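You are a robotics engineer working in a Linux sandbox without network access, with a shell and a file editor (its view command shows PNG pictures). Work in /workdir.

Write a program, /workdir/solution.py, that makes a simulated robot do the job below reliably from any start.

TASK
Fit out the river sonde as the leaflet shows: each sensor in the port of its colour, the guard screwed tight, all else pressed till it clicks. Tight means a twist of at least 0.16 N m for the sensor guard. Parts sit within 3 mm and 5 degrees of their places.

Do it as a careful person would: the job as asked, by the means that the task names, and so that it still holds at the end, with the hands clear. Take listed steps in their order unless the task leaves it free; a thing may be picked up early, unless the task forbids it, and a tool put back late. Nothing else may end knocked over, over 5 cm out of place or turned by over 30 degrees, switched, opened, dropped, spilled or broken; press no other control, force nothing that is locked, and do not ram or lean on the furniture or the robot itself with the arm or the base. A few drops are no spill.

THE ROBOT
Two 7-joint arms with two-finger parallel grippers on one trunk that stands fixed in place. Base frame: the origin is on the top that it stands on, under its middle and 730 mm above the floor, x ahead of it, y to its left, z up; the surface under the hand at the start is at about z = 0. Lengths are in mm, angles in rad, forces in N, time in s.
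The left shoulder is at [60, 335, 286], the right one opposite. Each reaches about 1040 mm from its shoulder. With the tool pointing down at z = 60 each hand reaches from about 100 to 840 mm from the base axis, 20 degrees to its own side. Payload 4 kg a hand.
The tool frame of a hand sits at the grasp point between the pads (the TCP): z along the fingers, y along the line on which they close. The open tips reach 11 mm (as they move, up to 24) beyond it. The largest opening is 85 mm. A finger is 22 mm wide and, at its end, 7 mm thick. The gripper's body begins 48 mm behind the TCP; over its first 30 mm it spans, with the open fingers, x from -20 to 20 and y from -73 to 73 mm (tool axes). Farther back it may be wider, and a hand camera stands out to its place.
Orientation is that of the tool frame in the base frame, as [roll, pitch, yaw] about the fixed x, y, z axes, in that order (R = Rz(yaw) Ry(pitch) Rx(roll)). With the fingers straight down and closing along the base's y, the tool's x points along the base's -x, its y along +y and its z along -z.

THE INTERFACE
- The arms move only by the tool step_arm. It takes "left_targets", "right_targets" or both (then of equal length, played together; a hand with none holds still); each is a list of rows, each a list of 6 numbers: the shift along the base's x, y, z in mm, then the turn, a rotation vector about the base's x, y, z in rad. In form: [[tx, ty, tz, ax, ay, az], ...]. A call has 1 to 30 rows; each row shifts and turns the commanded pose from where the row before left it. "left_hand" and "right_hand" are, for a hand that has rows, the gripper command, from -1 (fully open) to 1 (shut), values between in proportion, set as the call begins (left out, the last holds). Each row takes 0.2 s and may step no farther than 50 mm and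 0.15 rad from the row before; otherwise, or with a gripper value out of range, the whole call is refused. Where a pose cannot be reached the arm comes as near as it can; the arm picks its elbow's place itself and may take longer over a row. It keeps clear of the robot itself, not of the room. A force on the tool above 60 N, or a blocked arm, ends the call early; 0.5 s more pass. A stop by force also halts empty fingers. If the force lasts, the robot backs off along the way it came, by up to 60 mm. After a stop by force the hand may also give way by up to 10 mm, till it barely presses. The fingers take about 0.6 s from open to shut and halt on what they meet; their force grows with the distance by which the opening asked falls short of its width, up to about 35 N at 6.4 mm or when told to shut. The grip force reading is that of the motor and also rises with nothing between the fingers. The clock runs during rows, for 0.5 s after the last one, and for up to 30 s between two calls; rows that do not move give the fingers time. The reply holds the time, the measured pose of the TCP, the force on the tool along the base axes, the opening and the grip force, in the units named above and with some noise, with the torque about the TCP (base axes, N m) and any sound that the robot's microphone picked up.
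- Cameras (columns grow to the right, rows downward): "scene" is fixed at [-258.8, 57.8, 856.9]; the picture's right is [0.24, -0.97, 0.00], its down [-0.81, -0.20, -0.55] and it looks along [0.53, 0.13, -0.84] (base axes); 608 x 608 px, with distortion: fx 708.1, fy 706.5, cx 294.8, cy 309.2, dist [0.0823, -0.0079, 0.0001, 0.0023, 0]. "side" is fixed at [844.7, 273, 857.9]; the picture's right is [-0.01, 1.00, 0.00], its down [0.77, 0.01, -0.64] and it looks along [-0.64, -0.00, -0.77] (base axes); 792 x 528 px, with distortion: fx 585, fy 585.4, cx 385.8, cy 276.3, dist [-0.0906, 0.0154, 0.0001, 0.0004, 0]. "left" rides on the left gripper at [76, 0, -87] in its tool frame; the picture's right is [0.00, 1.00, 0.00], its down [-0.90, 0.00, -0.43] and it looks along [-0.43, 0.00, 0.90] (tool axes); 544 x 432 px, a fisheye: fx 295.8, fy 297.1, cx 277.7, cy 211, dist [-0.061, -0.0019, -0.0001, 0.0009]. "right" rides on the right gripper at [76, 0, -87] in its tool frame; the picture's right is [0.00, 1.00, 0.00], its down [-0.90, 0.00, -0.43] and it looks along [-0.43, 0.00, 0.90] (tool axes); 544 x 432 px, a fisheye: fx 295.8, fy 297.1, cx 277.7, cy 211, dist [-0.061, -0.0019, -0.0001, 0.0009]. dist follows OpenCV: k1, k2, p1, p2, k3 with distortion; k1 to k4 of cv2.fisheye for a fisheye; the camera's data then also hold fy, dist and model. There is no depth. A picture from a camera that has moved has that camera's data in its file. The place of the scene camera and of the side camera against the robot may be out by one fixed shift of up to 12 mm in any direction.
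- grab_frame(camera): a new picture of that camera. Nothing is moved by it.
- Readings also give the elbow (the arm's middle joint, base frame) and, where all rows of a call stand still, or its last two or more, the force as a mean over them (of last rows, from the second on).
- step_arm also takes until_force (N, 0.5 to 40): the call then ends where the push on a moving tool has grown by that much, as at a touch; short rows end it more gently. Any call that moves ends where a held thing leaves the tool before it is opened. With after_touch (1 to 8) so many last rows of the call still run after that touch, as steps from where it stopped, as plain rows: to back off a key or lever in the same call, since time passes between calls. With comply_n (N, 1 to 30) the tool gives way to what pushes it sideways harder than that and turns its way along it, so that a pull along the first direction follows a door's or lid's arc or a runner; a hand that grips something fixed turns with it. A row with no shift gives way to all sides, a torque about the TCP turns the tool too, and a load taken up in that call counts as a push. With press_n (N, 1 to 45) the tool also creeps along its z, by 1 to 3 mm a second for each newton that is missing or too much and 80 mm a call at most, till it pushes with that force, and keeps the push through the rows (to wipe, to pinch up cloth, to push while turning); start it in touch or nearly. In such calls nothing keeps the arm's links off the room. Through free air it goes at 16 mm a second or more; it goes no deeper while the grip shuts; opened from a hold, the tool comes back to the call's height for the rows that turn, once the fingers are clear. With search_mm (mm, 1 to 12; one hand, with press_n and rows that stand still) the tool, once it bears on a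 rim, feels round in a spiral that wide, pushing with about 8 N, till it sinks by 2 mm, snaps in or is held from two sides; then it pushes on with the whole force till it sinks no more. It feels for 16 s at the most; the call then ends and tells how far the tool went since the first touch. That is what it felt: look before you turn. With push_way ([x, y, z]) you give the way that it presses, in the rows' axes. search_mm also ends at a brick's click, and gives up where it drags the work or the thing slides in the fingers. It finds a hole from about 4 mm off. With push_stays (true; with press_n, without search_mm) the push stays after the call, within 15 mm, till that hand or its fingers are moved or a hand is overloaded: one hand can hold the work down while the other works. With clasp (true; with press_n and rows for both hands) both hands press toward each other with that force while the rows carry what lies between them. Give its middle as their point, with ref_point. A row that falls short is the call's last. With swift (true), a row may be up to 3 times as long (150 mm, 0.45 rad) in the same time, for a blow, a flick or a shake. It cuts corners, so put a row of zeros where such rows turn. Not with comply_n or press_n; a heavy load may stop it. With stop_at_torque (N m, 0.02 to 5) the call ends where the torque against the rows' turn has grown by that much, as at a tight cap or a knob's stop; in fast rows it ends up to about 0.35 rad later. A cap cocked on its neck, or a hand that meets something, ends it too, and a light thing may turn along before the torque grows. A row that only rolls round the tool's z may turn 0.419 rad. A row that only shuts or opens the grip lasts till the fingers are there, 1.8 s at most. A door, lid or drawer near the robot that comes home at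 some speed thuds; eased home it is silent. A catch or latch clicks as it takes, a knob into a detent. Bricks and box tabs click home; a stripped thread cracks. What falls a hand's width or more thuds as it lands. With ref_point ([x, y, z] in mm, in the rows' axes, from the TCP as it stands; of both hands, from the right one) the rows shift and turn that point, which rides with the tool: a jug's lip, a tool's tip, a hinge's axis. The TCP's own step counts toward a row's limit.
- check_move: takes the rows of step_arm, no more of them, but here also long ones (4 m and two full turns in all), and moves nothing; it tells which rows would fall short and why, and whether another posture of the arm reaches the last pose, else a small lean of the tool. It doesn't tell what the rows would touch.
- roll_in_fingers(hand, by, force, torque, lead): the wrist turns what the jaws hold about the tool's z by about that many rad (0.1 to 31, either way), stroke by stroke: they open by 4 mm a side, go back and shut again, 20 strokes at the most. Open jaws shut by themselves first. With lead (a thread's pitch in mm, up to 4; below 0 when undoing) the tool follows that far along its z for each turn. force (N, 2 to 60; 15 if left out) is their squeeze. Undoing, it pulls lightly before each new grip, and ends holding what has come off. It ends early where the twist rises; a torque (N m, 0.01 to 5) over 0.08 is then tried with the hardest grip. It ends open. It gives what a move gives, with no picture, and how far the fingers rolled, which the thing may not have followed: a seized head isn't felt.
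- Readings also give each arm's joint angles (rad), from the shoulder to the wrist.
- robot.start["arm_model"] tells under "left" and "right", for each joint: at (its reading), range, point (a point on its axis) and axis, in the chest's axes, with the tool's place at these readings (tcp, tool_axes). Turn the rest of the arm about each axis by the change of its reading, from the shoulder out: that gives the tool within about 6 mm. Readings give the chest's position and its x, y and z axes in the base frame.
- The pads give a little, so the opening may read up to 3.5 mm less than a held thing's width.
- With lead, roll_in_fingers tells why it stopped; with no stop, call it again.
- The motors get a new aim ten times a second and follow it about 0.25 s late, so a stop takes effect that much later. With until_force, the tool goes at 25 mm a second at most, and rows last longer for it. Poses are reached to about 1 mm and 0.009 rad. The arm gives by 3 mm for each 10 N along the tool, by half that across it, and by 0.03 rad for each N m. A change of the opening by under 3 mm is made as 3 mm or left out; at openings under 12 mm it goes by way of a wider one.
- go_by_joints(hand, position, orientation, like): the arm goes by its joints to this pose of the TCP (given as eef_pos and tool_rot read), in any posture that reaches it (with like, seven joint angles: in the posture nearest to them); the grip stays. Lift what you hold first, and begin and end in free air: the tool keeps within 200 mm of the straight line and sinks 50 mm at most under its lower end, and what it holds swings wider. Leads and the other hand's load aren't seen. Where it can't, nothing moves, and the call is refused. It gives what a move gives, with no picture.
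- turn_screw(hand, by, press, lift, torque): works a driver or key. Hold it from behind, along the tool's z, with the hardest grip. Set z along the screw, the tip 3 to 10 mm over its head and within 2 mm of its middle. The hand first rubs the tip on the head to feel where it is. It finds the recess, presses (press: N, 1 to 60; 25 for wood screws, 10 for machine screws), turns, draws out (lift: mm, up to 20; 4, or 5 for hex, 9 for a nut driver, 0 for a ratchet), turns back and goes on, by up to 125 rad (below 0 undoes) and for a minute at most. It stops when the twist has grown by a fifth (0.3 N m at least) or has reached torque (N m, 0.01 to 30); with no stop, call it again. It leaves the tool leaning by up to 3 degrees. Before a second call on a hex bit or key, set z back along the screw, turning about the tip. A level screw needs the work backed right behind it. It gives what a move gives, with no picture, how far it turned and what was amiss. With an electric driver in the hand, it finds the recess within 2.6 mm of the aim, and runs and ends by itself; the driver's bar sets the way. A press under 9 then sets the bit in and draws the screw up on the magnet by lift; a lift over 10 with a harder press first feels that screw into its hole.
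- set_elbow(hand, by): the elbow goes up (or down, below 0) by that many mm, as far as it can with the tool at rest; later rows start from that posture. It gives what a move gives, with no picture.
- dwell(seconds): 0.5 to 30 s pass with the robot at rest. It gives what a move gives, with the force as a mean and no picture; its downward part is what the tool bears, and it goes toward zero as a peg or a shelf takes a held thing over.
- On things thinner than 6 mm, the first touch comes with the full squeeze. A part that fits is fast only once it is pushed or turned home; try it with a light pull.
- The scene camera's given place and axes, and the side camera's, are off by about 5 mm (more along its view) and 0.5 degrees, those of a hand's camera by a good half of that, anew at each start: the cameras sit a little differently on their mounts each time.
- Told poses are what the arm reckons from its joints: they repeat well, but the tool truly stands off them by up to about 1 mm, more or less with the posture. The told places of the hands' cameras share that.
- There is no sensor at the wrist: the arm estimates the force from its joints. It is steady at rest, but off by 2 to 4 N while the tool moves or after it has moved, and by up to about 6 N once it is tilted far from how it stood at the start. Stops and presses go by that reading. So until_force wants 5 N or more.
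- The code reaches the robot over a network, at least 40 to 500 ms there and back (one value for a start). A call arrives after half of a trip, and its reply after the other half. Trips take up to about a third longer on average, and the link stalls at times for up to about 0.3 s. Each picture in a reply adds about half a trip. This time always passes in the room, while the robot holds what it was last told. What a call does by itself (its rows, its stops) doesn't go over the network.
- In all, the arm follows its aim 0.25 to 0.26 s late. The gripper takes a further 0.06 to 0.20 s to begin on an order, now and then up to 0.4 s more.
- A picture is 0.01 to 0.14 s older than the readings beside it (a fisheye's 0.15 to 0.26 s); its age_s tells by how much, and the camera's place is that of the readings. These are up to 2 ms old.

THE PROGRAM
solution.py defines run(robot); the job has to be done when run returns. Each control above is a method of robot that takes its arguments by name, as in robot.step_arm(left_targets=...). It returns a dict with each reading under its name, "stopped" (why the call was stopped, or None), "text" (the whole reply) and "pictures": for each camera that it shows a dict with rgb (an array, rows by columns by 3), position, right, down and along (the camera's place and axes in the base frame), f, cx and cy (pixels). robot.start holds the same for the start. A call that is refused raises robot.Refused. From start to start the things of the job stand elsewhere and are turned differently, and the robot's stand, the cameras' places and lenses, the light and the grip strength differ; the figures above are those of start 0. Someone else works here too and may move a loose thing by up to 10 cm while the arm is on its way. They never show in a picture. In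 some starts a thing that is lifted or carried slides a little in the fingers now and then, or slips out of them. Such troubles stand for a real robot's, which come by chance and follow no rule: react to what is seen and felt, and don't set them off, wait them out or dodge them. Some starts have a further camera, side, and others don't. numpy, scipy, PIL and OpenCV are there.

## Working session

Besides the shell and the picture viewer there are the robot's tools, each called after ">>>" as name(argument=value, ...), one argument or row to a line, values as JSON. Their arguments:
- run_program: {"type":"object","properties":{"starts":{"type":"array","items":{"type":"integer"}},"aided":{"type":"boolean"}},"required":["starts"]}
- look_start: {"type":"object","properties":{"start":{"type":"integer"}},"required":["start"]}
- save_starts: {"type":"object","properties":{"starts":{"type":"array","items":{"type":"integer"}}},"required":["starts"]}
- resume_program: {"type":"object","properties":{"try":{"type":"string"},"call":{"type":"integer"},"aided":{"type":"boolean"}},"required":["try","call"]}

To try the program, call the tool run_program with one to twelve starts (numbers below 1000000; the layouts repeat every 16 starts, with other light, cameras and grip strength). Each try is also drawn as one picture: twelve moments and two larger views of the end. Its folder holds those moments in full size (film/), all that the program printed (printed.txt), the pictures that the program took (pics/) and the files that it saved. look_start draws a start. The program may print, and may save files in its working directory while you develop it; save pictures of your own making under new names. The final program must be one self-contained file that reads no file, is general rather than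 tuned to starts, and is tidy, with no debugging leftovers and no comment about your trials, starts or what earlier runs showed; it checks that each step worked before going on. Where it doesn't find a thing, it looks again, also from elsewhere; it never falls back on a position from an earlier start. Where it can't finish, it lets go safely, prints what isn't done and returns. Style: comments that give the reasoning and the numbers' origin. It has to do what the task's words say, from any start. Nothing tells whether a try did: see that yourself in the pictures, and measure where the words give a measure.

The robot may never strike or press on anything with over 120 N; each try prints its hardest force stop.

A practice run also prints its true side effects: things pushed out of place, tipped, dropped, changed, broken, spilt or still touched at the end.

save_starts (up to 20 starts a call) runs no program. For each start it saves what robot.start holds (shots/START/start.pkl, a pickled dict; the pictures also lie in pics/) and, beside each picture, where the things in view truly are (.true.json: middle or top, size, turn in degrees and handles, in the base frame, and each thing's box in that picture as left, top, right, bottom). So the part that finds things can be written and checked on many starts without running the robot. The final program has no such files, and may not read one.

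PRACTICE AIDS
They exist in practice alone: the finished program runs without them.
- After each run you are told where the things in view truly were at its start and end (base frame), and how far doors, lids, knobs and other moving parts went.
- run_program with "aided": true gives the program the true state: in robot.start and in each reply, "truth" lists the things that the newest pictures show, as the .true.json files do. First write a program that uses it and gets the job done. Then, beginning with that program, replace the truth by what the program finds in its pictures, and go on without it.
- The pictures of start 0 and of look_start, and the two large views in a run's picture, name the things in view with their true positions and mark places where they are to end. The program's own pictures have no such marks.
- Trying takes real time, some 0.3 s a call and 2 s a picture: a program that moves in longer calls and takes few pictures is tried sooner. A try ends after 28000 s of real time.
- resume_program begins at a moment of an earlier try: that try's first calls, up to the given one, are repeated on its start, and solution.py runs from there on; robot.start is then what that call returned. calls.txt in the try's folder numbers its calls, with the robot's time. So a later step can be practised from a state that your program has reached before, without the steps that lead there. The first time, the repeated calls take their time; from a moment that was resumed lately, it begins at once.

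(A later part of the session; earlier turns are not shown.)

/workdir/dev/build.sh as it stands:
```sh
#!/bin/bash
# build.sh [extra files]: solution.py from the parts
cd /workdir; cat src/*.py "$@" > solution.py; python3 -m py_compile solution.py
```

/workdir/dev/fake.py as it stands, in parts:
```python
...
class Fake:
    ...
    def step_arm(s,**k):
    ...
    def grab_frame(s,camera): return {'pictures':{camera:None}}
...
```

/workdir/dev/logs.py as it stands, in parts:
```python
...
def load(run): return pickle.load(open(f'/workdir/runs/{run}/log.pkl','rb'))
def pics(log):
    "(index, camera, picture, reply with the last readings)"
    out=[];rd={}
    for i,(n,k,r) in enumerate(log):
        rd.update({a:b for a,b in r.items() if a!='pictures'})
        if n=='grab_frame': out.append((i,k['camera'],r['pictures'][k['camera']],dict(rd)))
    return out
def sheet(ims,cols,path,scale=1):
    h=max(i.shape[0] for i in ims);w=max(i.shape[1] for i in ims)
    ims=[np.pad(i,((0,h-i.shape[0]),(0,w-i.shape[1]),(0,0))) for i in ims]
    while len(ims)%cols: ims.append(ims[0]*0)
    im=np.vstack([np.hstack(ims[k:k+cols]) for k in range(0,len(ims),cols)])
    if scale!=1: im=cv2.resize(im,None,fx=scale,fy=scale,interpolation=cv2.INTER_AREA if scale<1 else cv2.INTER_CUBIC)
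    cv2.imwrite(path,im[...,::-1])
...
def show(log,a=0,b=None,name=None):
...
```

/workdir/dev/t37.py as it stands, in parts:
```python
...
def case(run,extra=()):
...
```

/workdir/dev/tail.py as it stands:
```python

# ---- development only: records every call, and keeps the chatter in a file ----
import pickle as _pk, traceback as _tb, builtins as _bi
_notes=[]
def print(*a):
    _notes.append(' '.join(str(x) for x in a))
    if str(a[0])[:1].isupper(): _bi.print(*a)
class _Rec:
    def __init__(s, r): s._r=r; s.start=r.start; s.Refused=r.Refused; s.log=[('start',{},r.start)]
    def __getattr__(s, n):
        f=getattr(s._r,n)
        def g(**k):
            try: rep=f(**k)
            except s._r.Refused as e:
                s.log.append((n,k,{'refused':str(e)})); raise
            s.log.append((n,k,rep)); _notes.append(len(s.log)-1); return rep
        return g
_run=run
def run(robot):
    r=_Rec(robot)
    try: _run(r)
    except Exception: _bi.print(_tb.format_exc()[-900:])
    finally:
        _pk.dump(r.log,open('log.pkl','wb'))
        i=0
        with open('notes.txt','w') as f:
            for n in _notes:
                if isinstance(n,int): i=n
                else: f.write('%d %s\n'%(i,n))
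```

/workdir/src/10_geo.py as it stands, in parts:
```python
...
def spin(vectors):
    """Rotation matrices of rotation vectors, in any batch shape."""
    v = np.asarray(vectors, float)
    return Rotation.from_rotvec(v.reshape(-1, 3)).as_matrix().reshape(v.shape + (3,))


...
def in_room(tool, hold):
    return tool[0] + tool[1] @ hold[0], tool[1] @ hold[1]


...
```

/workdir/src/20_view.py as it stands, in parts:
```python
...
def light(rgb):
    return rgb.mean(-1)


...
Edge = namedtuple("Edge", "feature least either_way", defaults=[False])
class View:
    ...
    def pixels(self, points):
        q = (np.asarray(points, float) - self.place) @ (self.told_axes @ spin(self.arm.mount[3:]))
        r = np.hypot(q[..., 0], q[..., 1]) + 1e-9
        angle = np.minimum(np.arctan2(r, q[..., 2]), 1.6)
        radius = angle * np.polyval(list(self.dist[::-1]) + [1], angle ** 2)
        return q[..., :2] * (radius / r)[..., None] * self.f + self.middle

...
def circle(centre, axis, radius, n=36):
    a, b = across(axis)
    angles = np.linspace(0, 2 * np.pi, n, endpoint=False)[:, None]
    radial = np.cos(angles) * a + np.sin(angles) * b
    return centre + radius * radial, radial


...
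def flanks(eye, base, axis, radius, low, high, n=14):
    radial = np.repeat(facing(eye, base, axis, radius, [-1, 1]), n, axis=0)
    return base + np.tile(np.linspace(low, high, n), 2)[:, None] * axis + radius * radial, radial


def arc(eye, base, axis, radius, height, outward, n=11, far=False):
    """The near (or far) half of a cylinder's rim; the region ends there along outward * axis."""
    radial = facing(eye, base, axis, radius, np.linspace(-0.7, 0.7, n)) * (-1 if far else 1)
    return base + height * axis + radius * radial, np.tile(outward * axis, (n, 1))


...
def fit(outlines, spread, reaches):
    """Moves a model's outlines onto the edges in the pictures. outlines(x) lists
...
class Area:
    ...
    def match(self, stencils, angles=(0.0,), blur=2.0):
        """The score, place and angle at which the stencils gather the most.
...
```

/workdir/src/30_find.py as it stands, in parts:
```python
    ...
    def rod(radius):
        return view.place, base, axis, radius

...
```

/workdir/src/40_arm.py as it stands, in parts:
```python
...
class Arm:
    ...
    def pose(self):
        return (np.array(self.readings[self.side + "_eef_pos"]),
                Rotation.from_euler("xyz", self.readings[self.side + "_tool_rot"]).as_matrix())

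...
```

```bash
cd /workdir && ls runs/032_start70 runs/032_start70/film; cd dev; python3 -c "
from logs import *
L=load('032_start70'); show(L,322,332,'guard'); print(L[204][2]['text']); print(L[204][1]); print(L[203][2]['text'])
"
```

```text
runs/032_start70:
calls.txt
film
film.png
log.pkl
notes.txt
pics
printed.txt
solution.py

runs/032_start70/film:
00_0s.png
01_39s.png
02_72s.png
03_111s.png
04_147s.png
05_186s.png
06_246s.png
07_305s.png
08_386s.png
09_476s.png
10_624s.png
11_808s.png
322 l (2, [-0.0, 0.2, -0.0])  -> (555.2, [289.8, 122.9, 268.1], 'F', [-0.1, 1.7, 1.8], 'w', 56.4)   
323 l (24, [0.0, 0.0, -115.1]) {'until_force': 8.0} -> (559.2, [289.3, 121.3, 200.8], 'F', [-1.3, -1.2, 3.2], 'w', 56.4)  stopped in row 16 (left hand): the force on the tool changed by as muc 
324 l (1, [0.0, -0.2, 5.0])  -> (560.0, [289.7, 121.9, 205.1], 'F', [0.5, -2.9, 1.8], 'w', 56.4)   
325 l (11, [-0.2, 2.6, -53.7]) {'until_force': 8.0} -> (561.5, [289.3, 121.2, 200.9], 'F', [1.3, -1.8, 3.3], 'w', 56.4)  stopped in row 3 (left hand): the force on the tool changed by as much 
326 l (5, [0.0, 0.0, 67.1])  -> (563.1, [289.5, 123.3, 267.5], 'F', [-0.6, 1.1, 2.0], 'w', 56.4)   
327 l (2, [0.2, 2.1, 22.0])  -> (564.2, [290.1, 125.6, 289.8], 'F', [-1.5, 1.7, 0.4], 'w', 56.4)   
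329 l (30, [-33.3, -56.4, 10.0])  -> (567.7, [263.5, 103.7, 299.5], 'F', [-0.5, 0.5, 2.7], 'w', 3.2)  stopped in row 13 (left hand): the held thing left the tool; the comma 
330 l (3, [0.0, 0.0, 0.0]) {'left_hand': -1.0} -> (569.5, [263.3, 103.5, 299.7], 'F', [-1.2, 1.5, 3.0], 'w', 85.2)   
331 l (1, [-0.2, -0.2, 0.2])  -> (570.4, [263.3, 103.5, 299.7], 'F', [-1.0, 1.5, 3.0], 'w', 85.2)   
t: 393.8
left_eef_pos: [285.7, 115.4, 265.5]
left_tool_rot: [-3.074, 1.526, 1.117]
left_wrist_force: [-1.3, 1.2, 1.7]
left_ft_torque: [0.62, -0.16, 0.48]
left_opening: 57.2
left_grasp_force: 37.0
left_joint angles: [-0.155, 0.791, -0.017, 2.079, -0.911, 1.684, -0.225]
left_elbow: [354.0, 382.1, 581.9]
right_eef_pos: [268.2, -185.2, 806.3]
right_tool_rot: [2.365, -0.599, 1.653]
right_wrist_force: [-0.1, -1.6, -1.0]
right_ft_torque: [0.02, -0.33, 0.11]
right_opening: 23.6
right_grasp_force: 0.1
right_joint angles: [0.031, -0.253, -0.01, 0.602, -0.471, 1.894, 0.99]
right_elbow: [-45.0, -338.9, 692.9]
left joints allow a turn about the tool's z of: [5.411, -2.967]
chest position: [-0.0, 0.1, 285.7]
chest axes: [[1.0, 0.0, 0.0], [0.0, 1.0, 0.0], [0.0, 0.0, 1.0]]
{'left_targets': [[0.0, 0.0, -11.29811864405059, 4.695122263179063e-18, 5.128528637505928e-17, -4.800303271957015e-17], [0.0, 0.0, -11.298118644050533, 1.0877819760215894e-17, 2.0816460214347117e-17, 0.0], [0.0, 0.0, -11.29811864405059, 1.0408340855860846e-17, 2.2551405187698498e-17, 0.0], [0.0, 0.0, 0.0, 0.0, 0.0, 0.0]]}
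t: 392.4
left_eef_pos: [285.7, 115.8, 299.9]
left_tool_rot: [-3.089, 1.526, 1.101]
left_wrist_force: [-2.2, 0.8, 3.0]
left_ft_torque: [0.73, -0.2, 0.42]
left_opening: 58.0
left_grasp_force: 40.2
left_joint angles: [-0.157, 0.7, -0.019, 2.075, -0.922, 1.74, -0.298]
left_elbow: [327.0, 378.0, 607.8]
right_eef_pos: [268.3, -185.2, 806.3]
right_tool_rot: [2.365, -0.599, 1.653]
right_wrist_force: [0.2, -1.5, -1.0]
right_ft_torque: [0.0, -0.38, 0.16]
right_opening: 23.6
right_grasp_force: 0.0
right_joint angles: [0.031, -0.253, -0.01, 0.602, -0.471, 1.894, 0.99]
right_elbow: [-45.0, -338.9, 692.9]
left joints allow a turn about the tool's z of: [5.585, -2.967]
chest position: [-0.0, 0.1, 285.7]
chest axes: [[1.0, 0.0, 0.0], [0.0, 1.0, 0.0], [0.0, 0.0, 1.0]]
```

View /workdir/dev/o.png

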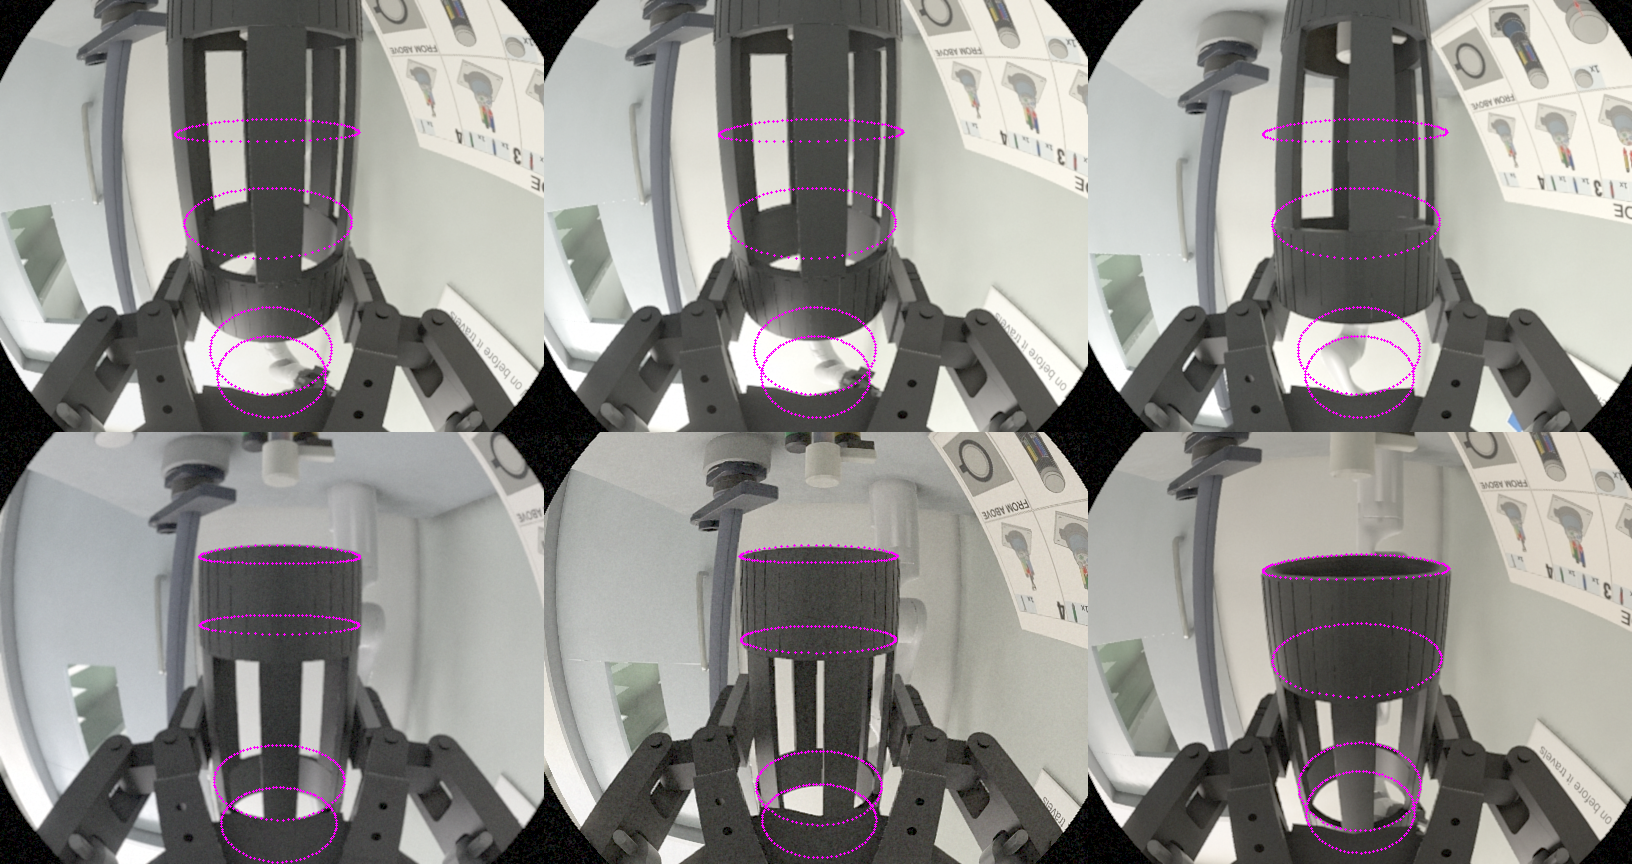

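```bash
cd /workdir/dev && export OMP_NUM_THREADS=1 && grep -h "hold guard" ../runs/0[23]*/notes.txt | awk '{print $4}' | sort -n | uniq -c | tr '\n' ';'; cat > t38.py <<'EOF'
from t37 import *
import pickle,os
if not os.path.exists('/tmp/g70.pkl'):
    V,h=case('032_start70')
    for v in V: v.rd=None
    pickle.dump((V,h),open('/tmp/g70.pkl','wb'))
V,h=pickle.load(open('/tmp/g70.pkl','rb'))
black=S.Edge(lambda rgb:-np.minimum(S.light(rgb),0.85),0.03)
def run(view,mode):
    pose,(tcp,tool)=S.in_room(view.tool,h),view.tool
    axes=np.array([np.cross(tool[:,1],pose[1][:,2]),tool[:,1],pose[1][:,2]]).T
    pads=tcp+4*tool[:,2];pivot=pads+(pose[0]-pads)@axes[:,0]*axes[:,0]
    res=[]
    for slide in range(-16,-70,-5):
        g=pose[0]+slide*axes[:,2],pose[1]
        def moved(x):
            t=S.spin(axes@x[3:]);return pivot+axes@x[:3]+t@(g[0]-pivot),t@g[1]
        def outl(x):
            b,R=moved(x);rod=lambda r:(view.place,b,R[:,2],r)
            L=[S.arc(*rod(29),122,1,15)]
            L+=[S.flanks(*rod(29.5),15,28,4),S.flanks(*rod(29),34,80,6)]
            return [(view,black,*o) for o in L]
        x,share=S.fit(outl,[3,1.5,3,S.EXACT,5*S.DEG,S.EXACT],(16,8,4,2))
        res.append((share,slide,x,outl(x)))
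    return sorted(res,key=lambda r:-r[0])
ims=[]
for v in V[:3]+V[-1:]:
    r=run(v,0)
    print([(round(s,2),round(sl+x[2],1),round(x[0],1),round(x[1],1),round(x[4]/S.DEG,1)) for s,sl,x,_ in r[:5]])
    im=np.clip((v.raw/255.)**.55*255,0,255).astype(np.uint8)
    for o in r[0][3]:
        for p in v.pixels(o[2]): cv2.circle(im,tuple(p.round().astype(int).tolist()),2,(255,0,255),-1)
    ims.append(im)
sheet(ims,2,'/workdir/dev/o.png',1.4)
EOF
python3 t38.py
```

```text
      1 0.48;      1 0.5;      5 0.51;      3 0.52;      1 0.53;      1 0.54;      2 0.55;      1 0.83;      1 0.9;      1 0.91;      1 0.95;      2 0.97;      7 0.99;     26 1.0;[(np.float64(0.63), np.float64(-56.3), np.float64(3.7), np.float64(-0.5), np.float64(4.5)), (np.float64(0.63), np.float64(-57.6), np.float64(2.9), np.float64(-0.5), np.float64(3.9)), (np.float64(0.51), np.float64(-57.0), np.float64(2.8), np.float64(-1.3), np.float64(2.1)), (np.float64(0.49), np.float64(-29.4), np.float64(-0.7), np.float64(-1.3), np.float64(-2.4)), (np.float64(0.49), np.float64(-45.1), np.float64(-0.0), np.float64(-1.4), np.float64(-0.8))]
[(np.float64(0.63), np.float64(-59.5), np.float64(0.5), np.float64(-0.6), np.float64(-0.6)), (np.float64(0.49), np.float64(-44.8), np.float64(-0.6), np.float64(-1.6), np.float64(-3.5)), (np.float64(0.49), np.float64(-57.4), np.float64(2.6), np.float64(-1.5), np.float64(-0.4)), (np.float64(0.46), np.float64(-30.4), np.float64(-0.1), np.float64(-1.4), np.float64(-4.1)), (np.float64(0.46), np.float64(-32.9), np.float64(-2.0), np.float64(-1.5), np.float64(-5.4))]
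[(np.float64(0.71), np.float64(-55.8), np.float64(5.1), np.float64(-1.2), np.float64(-0.1)), (np.float64(0.6), np.float64(-58.4), np.float64(2.1), np.float64(-1.1), np.float64(-1.5)), (np.float64(0.54), np.float64(-60.7), np.float64(-0.9), np.float64(-1.0), np.float64(-2.7)), (np.float64(0.51), np.float64(-29.5), np.float64(4.5), np.float64(-1.0), np.float64(-1.5)), (np.float64(0.46), np.float64(-32.3), np.float64(2.7), np.float64(-1.4), np.float64(-3.5))]
[(np.float64(0.69), np.float64(-58.8), np.float64(2.3), np.float64(-0.3), np.float64(-14.1)), (np.float64(0.69), np.float64(-59.3), np.float64(0.5), np.float64(-0.3), np.float64(-14.4)), (np.float64(0.66), np.float64(-59.8), np.float64(-1.1), np.float64(-0.3), np.float64(-14.6)), (np.float64(0.4), np.float64(-16.6), np.float64(2.3), np.float64(-0.6), np.float64(-14.9)), (np.float64(0.34), np.float64(-52.1), np.float64(1.2), np.float64(-0.4), np.float64(-14.4))]
```

View /workdir/dev/o.png

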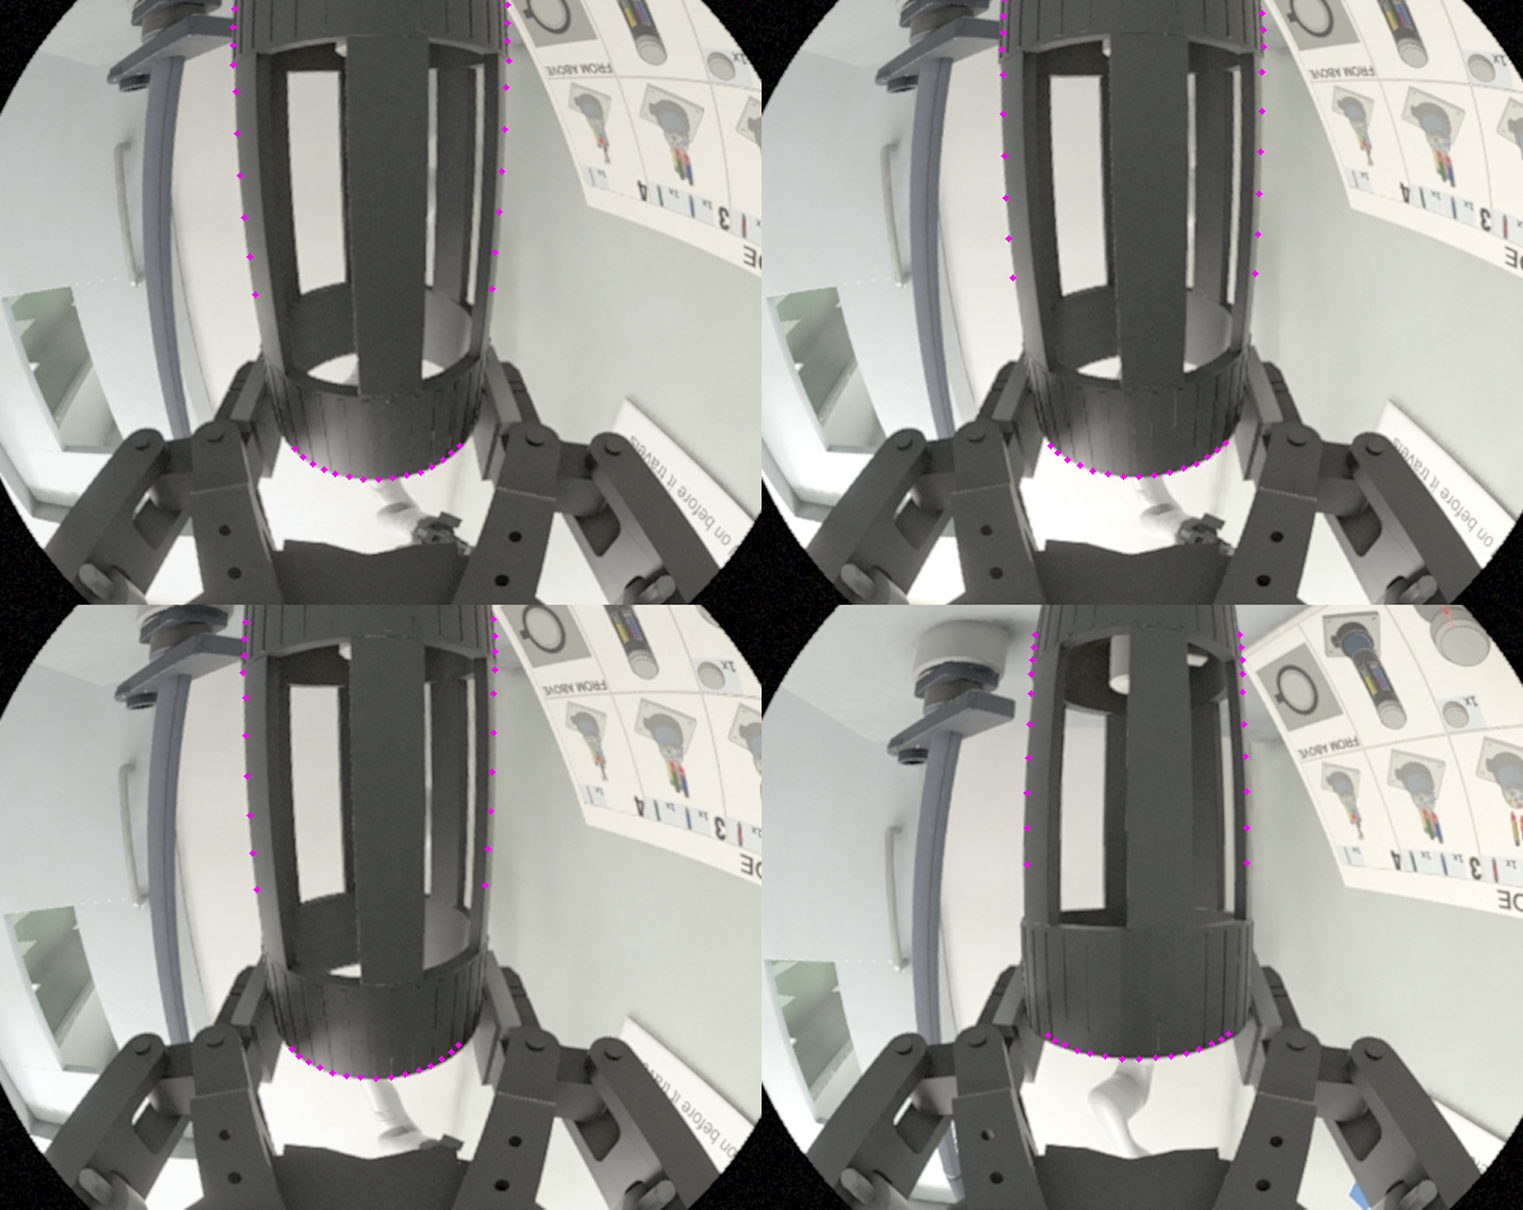

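```bash
cd /workdir/dev && python3 - <<'EOF'
import glob,re,numpy as np
rows=[]
for f in sorted(glob.glob('/workdir/runs/0[23]*/notes.txt')):
    for l in open(f):
        m=re.match(r'(\d+) hold (\w+) ([-\d.]+) \[(.*?)\] \[(.*?)\]',l)
        if m:
            a=np.array(m.group(4).split(),float);b=np.array(m.group(5).split(),float)
            rows.append((f.split('/')[-2],int(m.group(1)),m.group(2),float(m.group(3)),a,b))
print(len(rows))
for r in rows:
    if r[0]!='032_start70' and (abs(r[4][2])>3 or r[3]<0.5): print(r)
EOF
cat ../runs/032_start69/notes.txt | grep -n -i wiper; cat mkres.py
```

```text
349
('022_start30', 142, 'green', 0.45, array([ 0. , -0.1, -5. ]), array([-0. , -0.2, -0. ]))
('022_start50', 245, 'green', 0.48, array([ 0.4, -0.1,  0.1]), array([-0. , -1.8, -0. ]))
('023_start1', 188, 'blue', 0.78, array([-0. , -0.2, -3.5]), array([ 0.,  0., -0.]))
('023_start1', 267, 'green', 0.59, array([-0. ,  0.4, -7.2]), array([ 0. , -1.1,  0. ]))
('025_start57', 179, 'wiper', 0.86, array([-0.2,  0. , -3.4]), array([-0. , -0. , -2.9]))
('031_start13', 374, 'wiper', 0.52, array([ 0.1, -0. , -4.2]), array([ 0. , -0.2, -1.5]))
('031_start13', 381, 'wiper', 0.75, array([ 0.1, -0.1, -4.4]), array([-0. , -8.3, -1.6]))
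('031_start13', 389, 'wiper', 0.89, array([ 0.1, -0.1, -5.4]), array([-0. , -8.1, -0.1]))
('031_start13', 398, 'wiper', 0.87, array([ 0.1, -0.1, -5.4]), array([-0. , -8. , -0.1]))
('031_start13', 405, 'wiper', 0.92, array([ 0.1, -0.2, -5.3]), array([-0. , -7.6, -0.5]))
('031_start13', 414, 'wiper', 0.85, array([ 0.1, -0.1, -4.6]), array([-0. , -8.9, -1.1]))
('031_start13', 423, 'wiper', 0.82, array([ 0.1, -0.1, -5.3]), array([-0. , -7.6, -0.4]))
('031_start13', 432, 'wiper', 0.87, array([ 0.1, -0.1, -5.3]), array([-0. , -7.7, -0.1]))
('031_start13', 440, 'wiper', 0.9, array([ 0.1, -0.2, -4.5]), array([-0. , -7.9, -1.4]))
('031_start13', 450, 'wiper', 0.84, array([ 0.1, -0.1, -8.3]), array([-0. , -9. , -0.9]))
('031_start13', 461, 'wiper', 0.83, array([ 0.1, -0.2, -9.6]), array([ -0. , -10.1,  -2.2]))
('031_start13', 470, 'wiper', 0.8, array([ 0.1, -0.2, -9.5]), array([-0. , -9.9, -1. ]))
('031_start13', 479, 'wiper', 0.8, array([ 0.1, -0.2, -9.5]), array([-0. , -9.8, -2.1]))
('031_start13', 615, 'sinker', 0.71, array([-0.2,  0.2, -4.9]), array([-0. , -0.7, -0. ]))
('031_start14', 539, 'wiper', 0.9, array([ 0. , -0.1, -4.8]), array([-0. , -1.9, -1.1]))
('031_start14', 547, 'wiper', 0.82, array([ 0. , -0.1, -4.7]), array([-0. , -1.8, -0.2]))
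('031_start15', 353, 'guard', 0.95, array([-2.6, -0.3, -4.6]), array([ 0. , -0.2,  0. ]))
('031_start15', 361, 'guard', 0.91, array([-6.4, -0.3, -8.7]), array([-0. , -2.3, -0. ]))
('032_start64', 154, 'green', 0.41, array([0.4, 0.2, 0.6]), array([ 0. , -0.2,  0. ]))
('032_start67', 142, 'green', 0.49, array([0.7, 0.2, 0.7]), array([ 0. , -0.5,  0. ]))
('032_start75', 242, 'sinker', 0.73, array([-0. ,  0.3, -4.4]), array([-0. , -0.6, -0. ]))
24:161 sight wiper 1 0.97 [185.1 252.    7. ]
25:165 sight wiper 1 0.9 [182.9 252.4   7. ]
26:168 close wiper right 0.95 True 0.0 14.0
27:177 hold wiper 0.77 [ 0.1 -0.   0. ] [-0.  -0.2 -0.1]
28:183 touch wiper 1.2 [0. 0.] False
29:184 push wiper 0.6 False
30:193 press wiper 0.2 True
"mkres.py RUN NAME body.py : a solution that goes on in RUN's state, NAME being astray"
from off import *
import base64,subprocess
run,name,body=sys.argv[1:4]
L,V,J=prepared(run);st=dict(L[0][2]);st['pictures']={k:{a:b for a,b in p.items() if a!='rgb'} for k,p in st['pictures'].items()};st.pop('truth',0)
arms={v.arm.side:(v.arm.mount,v.arm.sonde) for v in V}
for v in V[:10]: J.masked(v)
A=S.Area(V[:10],J.sonde[0][:2],490);h=S.search_holder(A,[True]*5)[1];slots=S.sort_sensors(A,h)+['wiper']
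import json
T={}
for n,k,r in L[:60]: T.update(truth(r))
g=S.right_way_round(V[:10],S.search_guard(A)[1]);k=S.search_sinker(A)[1]
if 'guard' in T:
    c=np.array(T['guard']['centre']);g=S.at_rest('guard',c,g[1][:,2])
def plain(x):
    if isinstance(x,np.ndarray): return ('__a',x.tolist())
    if isinstance(x,dict): return {a:plain(b) for a,b in x.items()}
    if isinstance(x,(list,tuple)): return type(x)(plain(b) for b in x)
    return x.item() if isinstance(x,np.generic) else x
open('/tmp/res.py','w').write(f'''
def _un(x):
    if isinstance(x,tuple) and x and isinstance(x[0],str) and x[0]=='__a': return np.array(x[1])
    if isinstance(x,dict): return {{a:_un(b) for a,b in x.items()}}
    if isinstance(x,(list,tuple)): return type(x)(_un(b) for b in x)
    return x
_ST=_un({plain((st,arms,J.room.leaflet,h,slots,g,k))!r})
{open(body).read()}
def _run(robot):
    st,arms,leaf,h,slots,g,k=_ST;robot.start=st;job=Job(robot);name={name!r}
    job.arm.call("step_arm",right_targets=STILL,left_targets=STILL)
    for a in job.arms: a.mount,a.sonde=arms[a.side];a.aim=a.pose
    s=job.arm.sonde;job.room.leaflet,job.room.bench=leaf,(s[0],level(s[1]));job.note_sonde(s)
    job.holder,job.slots=h,slots;job.room.things["holder"]=Body(*h,HOLDER_HALF,0,HOLDER_Z)
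    for i,n in enumerate(slots): job.note(n,(slot(h,i),spin(UP*(h[1]+np.pi/2))))
    job.note("guard",g);job.note("sinker",k)
    for n in PARTS:
        job.astray.add(n);del job.loose[n],job.room.things[n]
        if n==name: break
        job.placed.append(n);job.done.append(n);job.note(n,job.seat(job.arm,n,0.))
    try: body(job,name)
    except Trouble as t: print("Stopped",t)
''')
subprocess.run(['/workdir/dev/build.sh','dev/tail.py','/tmp/res.py'])
```

```bash
cd /workdir/dev && export OMP_NUM_THREADS=1 && python3 -c "
from logs import *
L=load('032_start69'); show(L,158,200,'wiper')
P=[p for p in pics(L) if 160<p[0]]
print([p[0] for p in P])
ims=[cv2.resize(np.clip((p[2]['rgb']/255.)**.7*255,0,255).astype(np.uint8)[60:400,110:450],None,fx=1.5,fy=1.5,interpolation=cv2.INTER_CUBIC) for p in P if p[0] in (165,168,177) or p[0]>205][:6]
sheet(ims,3,'o.png')
"; cat ../runs/032_start69/notes.txt | tail -16
```

```text
159 r (8, [0.9, 200.2, -23.4]) {'right_hand': -1.0} -> (285.0, [189.9, 249.1, 196.5], 'F', [1.3, -0.2, -0.3], 'w', 85.3)   
160 r (1, [0.0, 0.0, 0.0])  -> (285.8, [189.5, 248.9, 196.7], 'F', [0.9, -0.4, -0.5], 'w', 85.3)   
161 look right
163 r (2, [-4.6, 3.3, -0.0]) {'right_hand': -1.0} -> (287.4, [184.3, 252.3, 196.9], 'F', [0.6, -0.7, -1.1], 'w', 85.3)   
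164 r (1, [0.0, 0.0, 0.0])  -> (288.2, [184.4, 252.1, 196.8], 'F', [0.6, -0.8, -1.1], 'w', 85.3)   
165 look right
166 r (2, [0.3, -0.1, -42.0]) {'right_hand': 0.15} -> (290.2, [185.2, 252.2, 155.1], 'F', [1.0, -0.1, -0.6], 'w', 36.4)   
167 r (1, [0.0, 0.0, 0.0])  -> (291.0, [185.2, 252.2, 155.2], 'F', [0.9, -0.1, -0.6], 'w', 36.4)   
168 look right
169 r (2, [0.3, -1.4, 0.0])  -> (292.2, [185.1, 250.7, 155.1], 'F', [-0.1, 0.0, 0.0], 'w', 36.4)   
170 r (2, [0.3, 0.1, 0.1])  -> (293.2, [185.3, 250.9, 155.0], 'F', [1.1, -0.1, -0.3], 'w', 36.4)   
171 r (8, [0.2, -0.1, -39.0]) {'until_force': 8.0} -> (295.3, [185.5, 251.1, 115.2], 'F', [1.8, -0.7, -0.2], 'w', 36.4)   
172 r (3, [0.0, 0.0, 0.0]) {'right_hand': 1.0} -> (296.7, [185.5, 251.1, 115.0], 'F', [1.8, -0.7, -0.2], 'w', 13.6)   
173 r (8, [0.0, 0.0, 120.0])  -> (298.9, [186.0, 250.6, 235.2], 'F', [-0.7, 0.3, -0.9], 'w', 13.6)   
175 r (19, [33.8, -170.2, 53.1])  -> (303.4, [219.3, 80.1, 288.8], 'F', [0.4, -0.3, 0.9], 'w', 13.6)   
176 r (1, [0.0, 0.0, 0.0])  -> (304.1, [219.3, 80.2, 289.0], 'F', [0.5, -0.2, 1.0], 'w', 13.6)   
177 look right
178 r (2, [0.5, 0.1, -0.8])  -> (306.5, [219.7, 80.7, 287.4], 'F', [-0.2, -1.0, -0.8], 'w', 13.6)   
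179 r (2, [0.1, -0.3, 0.5])  -> (307.5, [219.8, 80.8, 288.4], 'F', [0.7, -0.5, -1.1], 'w', 13.6)   
180 r (2, [0.0, -0.2, -0.1])  -> (308.4, [220.6, 80.2, 288.3], 'F', [0.1, -0.3, 0.3], 'w', 13.6)   
181 r (19, [0.0, 0.0, -90.1]) {'until_force': 8.0} -> (312.8, [220.5, 79.9, 198.9], 'F', [0.3, -0.8, 0.3], 'w', 13.6)   
182 r (2, [-0.7, 0.4, -0.7])  -> (313.7, [219.7, 80.5, 198.0], 'F', [0.4, -1.9, 0.1], 'w', 13.6)   
183 r (29, [0.0, 0.0, -28.8]) {'until_force': 5.5} -> (318.4, [219.3, 80.5, 182.4], 'F', [0.1, -0.2, 0.0], 'w', 13.6)  stopped in row 21 (right hand): the force on the tool changed by as mu 
184 r (10, [0.0, 0.0, -9.2]) {'until_force': 20} -> (321.0, [220.2, 81.6, 181.8], 'F', [-0.7, -2.2, 16.4], 'w', 13.6)   
185 r (3, [0.0, 0.0, 0.0]) {'right_hand': 0.29} -> (323.4, [220.2, 81.3, 182.1], 'F', [-0.1, -0.1, -0.7], 'w', 30.4)   
186 r (2, [-0.1, 0.0, 70.0])  -> (324.4, [219.4, 79.9, 243.7], 'F', [1.2, -1.0, -0.4], 'w', 30.4)   
188 r (13, [0.6, 0.4, 33.3]) {'right_hand': 1.0} -> (327.7, [220.3, 80.5, 276.6], 'F', [-0.4, -0.7, -0.8], 'w', 0.0)   
189 r (14, [-0.3, -0.2, -69.6]) {'until_force': 8.0} -> (331.1, [220.0, 81.1, 206.5], 'F', [-0.5, -1.0, -0.1], 'w', 0.0)   
190 r (2, [0.0, -0.8, 0.5])  -> (332.1, [219.5, 79.9, 207.3], 'F', [0.5, -0.4, 0.3], 'w', 0.0)   
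191 r (2, [0.3, 0.2, -0.2])  -> (333.1, [221.2, 80.6, 206.2], 'F', [-0.2, 0.4, 1.5], 'w', 0.0)   
192 r (2, [-0.5, -0.1, 0.3])  -> (334.0, [219.6, 80.0, 207.1], 'F', [0.2, -0.4, -1.1], 'w', 0.0)   
193 r (30, [0.0, 0.0, -30.0]) {'until_force': 36} -> (340.1, [219.7, 80.6, 199.2], 'F', [0.6, -0.6, 1.9], 'w', 0.0) snap stopped in row 27 (right hand): the force on the tool changed by as mu 
194 r (2, [0.0, 0.0, 60.0])  -> (341.0, [219.4, 79.8, 259.2], 'F', [0.1, -1.1, -0.6], 'w', 0.0)   
196 r (21, [-34.7, -106.3, -146.3]) {'right_hand': -1.0} -> (346.9, [185.0, -26.6, 112.5], 'F', [0.5, 0.5, -0.8], 'w', 85.3)   
197 r (1, [0.0, 0.0, 0.0])  -> (347.6, [185.1, -26.5, 112.8], 'F', [0.5, 0.3, -0.9], 'w', 85.3)   
198 look right
199 r (1, [0.9, -0.3, -25.0]) {'right_hand': -1.0} -> (351.7, [186.2, -26.2, 87.8], 'F', [0.9, 1.1, 0.0], 'w', 85.3)   
[161, 165, 168, 177, 198, 201, 211, 231, 238, 241, 254]
193 press wiper 0.2 True
198 sight guard 1 1.0 [124.  -28.4  29. ]
201 close guard right 1.0 True 0.0 58.0
211 hold guard 1.0 [ 0.2 -0.4 -0.4] [ 0.  -0.3  0. ]
214 touch guard 0.7 [0. 0.] False
224 roll None
225 roll the twist at the wrist rose to the torque asked for
227 tight stopped in row 6 (right hand): the torque grew by the amount asked; the commanded pose is now the measured one [0.01, -0.44, -0.01]
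231 guard 0.6 [219.9  80.5  67.4]
238 sight sinker 1 0.94 [ 198.3 -129.     0. ]
241 close sinker left 0.78 True 0.0 58.0
254 hold sinker 0.83 [-0.2 -0.2  1. ] [ 0. -0.  0.]
262 touch sinker 2.0 [0. 0.] False
263 push sinker 2.0 False
271 press sinker -0.2 True
273 The sonde is fitted out.
```

View /workdir/dev/o.png

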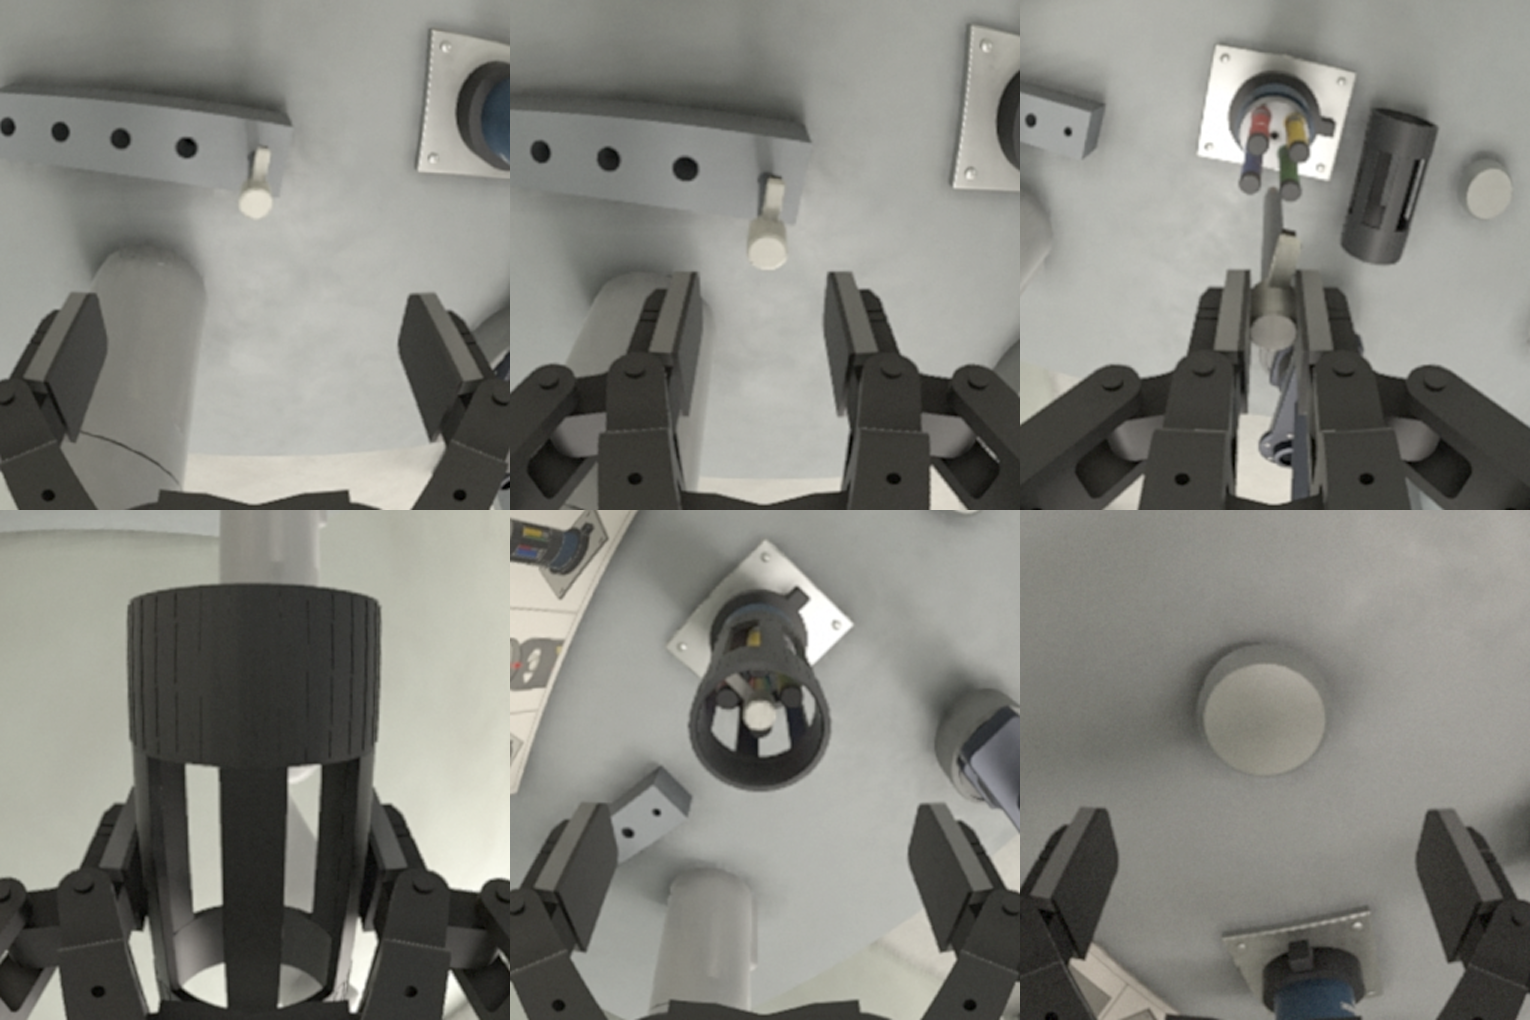

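```bash
cd /workdir && sed -n 170,182p runs/032_start69/calls.txt | cut -c1-150; cd dev; cat > mkreplay.py <<'EOF'
"mkreplay.py RUN a b name [extra.py]: replays calls a..b of RUN and prints the truth after each"
from logs import *
import sys
run,a,b,name=sys.argv[1:5];L=load(run)
calls=[(i,n,k) for i,(n,k,r) in enumerate(L) if int(a)<=i<=int(b) and n not in('check_move','grab_frame')]
extra=open(sys.argv[5]).read() if len(sys.argv)>5 else 'def more(robot,tell): pass'
open('/workdir/solution.py','w').write(f'''
import numpy as np
CALLS={calls!r}
{extra}
def run(robot):
    def tell(tag,r):
        for cam in("right","scene"):
            T=[t for t in robot.grab_frame(camera=cam).get("truth",[]) if {name!r} in t["name"]]
            if T: break
        print(tag,r.get("right_eef_pos"),r.get("right_tool_rot"),r.get("right_ft_torque"),r.get("heard"),r.get("stopped"),[(t["centre"],t["yaw"],t["tilt"]) for t in T])
    tell("start",robot.start)
    for i,n,k in CALLS: tell(i,getattr(robot,n)(**k))
    more(robot,tell)
''')
EOF
cat > /tmp/more.py <<'EOF'
def more(robot,tell):
    z=[[0.]*6]
    r=robot.step_arm(right_targets=z*3,right_hand=0.29);tell("open",r)
    d=186.0-r["right_eef_pos"][2]
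    r=robot.step_arm(right_targets=[[0,0,d/20,0,0,0]]*20+z,until_force=8);tell("down",r)
    r=robot.step_arm(right_targets=z*3,right_hand=1);tell("shut",r)
    r=robot.step_arm(right_targets=[[0,0,0,0,0,0.01]]*9+z,stop_at_torque=0.15);tell("turn",r)
    r=robot.step_arm(right_targets=z*3,right_hand=0.29);tell("open",r)
    r=robot.step_arm(right_targets=[[0,0,20,0,0,0]]*4);tell("up",r)
EOF
python3 mkreplay.py 032_start69 169 194 wiper /tmp/more.py
```

```text
170 293.2 s step_arm
171 295.3 s step_arm
172 296.7 s step_arm
173 298.9 s step_arm
174 299.0 s check_move
175 303.4 s step_arm
176 304.1 s step_arm
177 304.2 s grab_frame
178 306.5 s step_arm
179 307.5 s step_arm
180 308.4 s step_arm
181 312.8 s step_arm
182 313.7 s step_arm
```

>>> resume_program(
  try="032_start69",
  call=168,
  aided=true,
)

```text
start 69: the program ran to its end; ended at 353 s after 59 calls; force stops 0; side effects: none; picture: runs/033_start69/film.png
truly, at the start (base frame, mm): pH sensor middle [196.0, 330.0, 47.0], turned -98.0 degrees; conductivity sensor middle [207.0, 409.0, 47.0], turned -98.0 degrees; optical sensor middle [190.0, 290.0, 47.0], turned -98.0 degrees; turbidity sensor middle [201.0, 370.0, 47.0], turned -98.0 degrees; sensor wiper middle [192.0, 250.0, 58.0], turned -98.0 degrees; sensor guard middle [184.0, -26.0, 29.0], turned -178.0 degrees; steel sinker middle [198.0, -129.0, 13.0], turned -156.0 degrees; sonde leaflet middle [438.0, 183.0, 133.0], turned -79.0 degrees; seal packet middle [540.0, 540.0, 20.0], turned -86.0 degrees; sensor holder middle [196.0, 330.0, 19.0], turned -98.0 degrees
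truly, at the end (base frame, mm): pH sensor middle [209.0, 91.0, 113.0], turned 28.0 degrees; conductivity sensor middle [209.0, 69.0, 113.0], turned -138.0 degrees; optical sensor middle [231.0, 69.0, 113.0], turned -167.0 degrees; turbidity sensor middle [231.0, 91.0, 113.0], turned 57.0 degrees; sensor wiper middle [227.0, 80.0, 124.0], turned -91.0 degrees; sensor guard middle [184.0, -26.0, 29.0], turned -178.0 degrees; steel sinker middle [198.0, -129.0, 13.0], turned -156.0 degrees; sonde leaflet middle [438.0, 183.0, 133.0], turned -79.0 degrees; sensor holder middle [195.0, 330.0, 19.0], turned -98.0 degrees
0.23, 0.15] None None [([228.0, 80.0, 141.0], -91.0, 0)]
182 [219.4, 81.1, 197.7] [3.138, 0.0, 0.199] [0.15, -0.27, -0.01] None None [([227.0, 81.0, 140.0], -91.0, 0)]
183 [219.6, 80.5, 183.0] [3.138, 0.0, 0.199] [-0.02, -0.05, -0.17] None stopped in row 19 (right hand): the force on the tool changed by as much as was asked; the commanded pose now lies on the row's line, as far along as the tool got [([227.0, 80.0, 125.0], -91.0, 0)]
184 [219.6, 80.5, 181.8] [3.138, 0.0, 0.199] [-0.01, 0.01, 0.0] snap stopped in row 10 (right hand): the force on the tool changed by as much as was asked; the commanded pose now lies on the row's line, as far along as the tool got [([227.0, 80.0, 124.0], -91.0, 0)]
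185 [219.6, 80.5, 181.7] [3.138, 0.0, 0.199] [0.05, -0.06, 0.05] None None [([227.0, 80.0, 124.0], -91.0, 0)]
186 [219.0, 80.6, 252.6] [3.14, -0.002, 0.199] [0.12, -0.18, -0.15] None None [([227.0, 80.0, 124.0], -91.0, 0)]
188 [219.5, 80.7, 285.5] [3.14, 0.002, 1.049] [0.01, 0.06, -0.18] None None [([227.0, 80.0, 124.0], -91.0, 0)]
189 [219.7, 80.7, 215.0] [3.14, 0.004, 1.049] [0.0, -0.17, -0.03] None None [([227.0, 80.0, 124.0], -91.0, 0)]
190 [219.8, 80.8, 215.4] [3.14, 0.002, 1.049] [0.01, -0.17, -0.03] None None [([227.0, 80.0, 124.0], -91.0, 0)]
191 [219.8, 80.8, 215.4] [3.14, 0.002, 1.049] [0.01, -0.18, -0.03] None None [([227.0, 80.0, 124.0], -91.0, 0)]
192 [219.8, 80.8, 215.4] [3.14, 0.002, 1.049] [0.01, -0.18, -0.03] None None [([227.0, 80.0, 124.0], -91.0, 0)]
193 [220.0, 80.5, 199.3] [-3.142, -0.007, 1.049] [-0.12, 0.05, 0.02] None None [([227.0, 80.0, 124.0], -91.0, 0)]
194 [220.1, 79.9, 246.5] [3.142, -0.005, 1.049] [0.35, -0.07, -0.22] None None [([227.0, 80.0, 124.0], -91.0, 0)]
open [220.2, 79.9, 246.3] [3.142, -0.004, 1.049] [0.2, -0.18, -0.24] None None [([227.0, 80.0, 124.0], -91.0, 0)]
down [219.4, 80.5, 187.6] [3.14, -0.005, 1.047] [0.18, -0.28, 0.09] None None [([227.0, 80.0, 124.0], -91.0, 0)]
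shut [220.1, 80.5, 188.7] [3.14, -0.007, 1.049] [0.14, -0.13, 0.03] None None [([227.0, 80.0, 124.0], -91.0, 0)]
turn [220.2, 80.5, 188.7] [3.14, -0.006, 1.054] [0.15, -0.04, -0.12] None stopped in row 3 (right hand): the torque grew by the amount asked; the commanded pose is now the measured one [([227.0, 80.0, 124.0], -91.0, 0)]
open [220.2, 80.5, 188.6] [3.14, -0.006, 1.054] [0.11, -0.02, -0.12] None None [([227.0, 80.0, 124.0], -91.0, 0)]
up [219.5, 80.1, 269.4] [3.14, -0.007, 1.054] [-0.11, 0.12, -0.11] None None [([227.0, 80.0, 124.0], -91.0, 0)]
```

```bash
cd /workdir/dev; python3 mkreplay.py 032_start69 185 194 wiper; sed -i 's/r.get("stopped"),/bool(r.get("stopped")),/' ../solution.py
```

```text
(no output)
```

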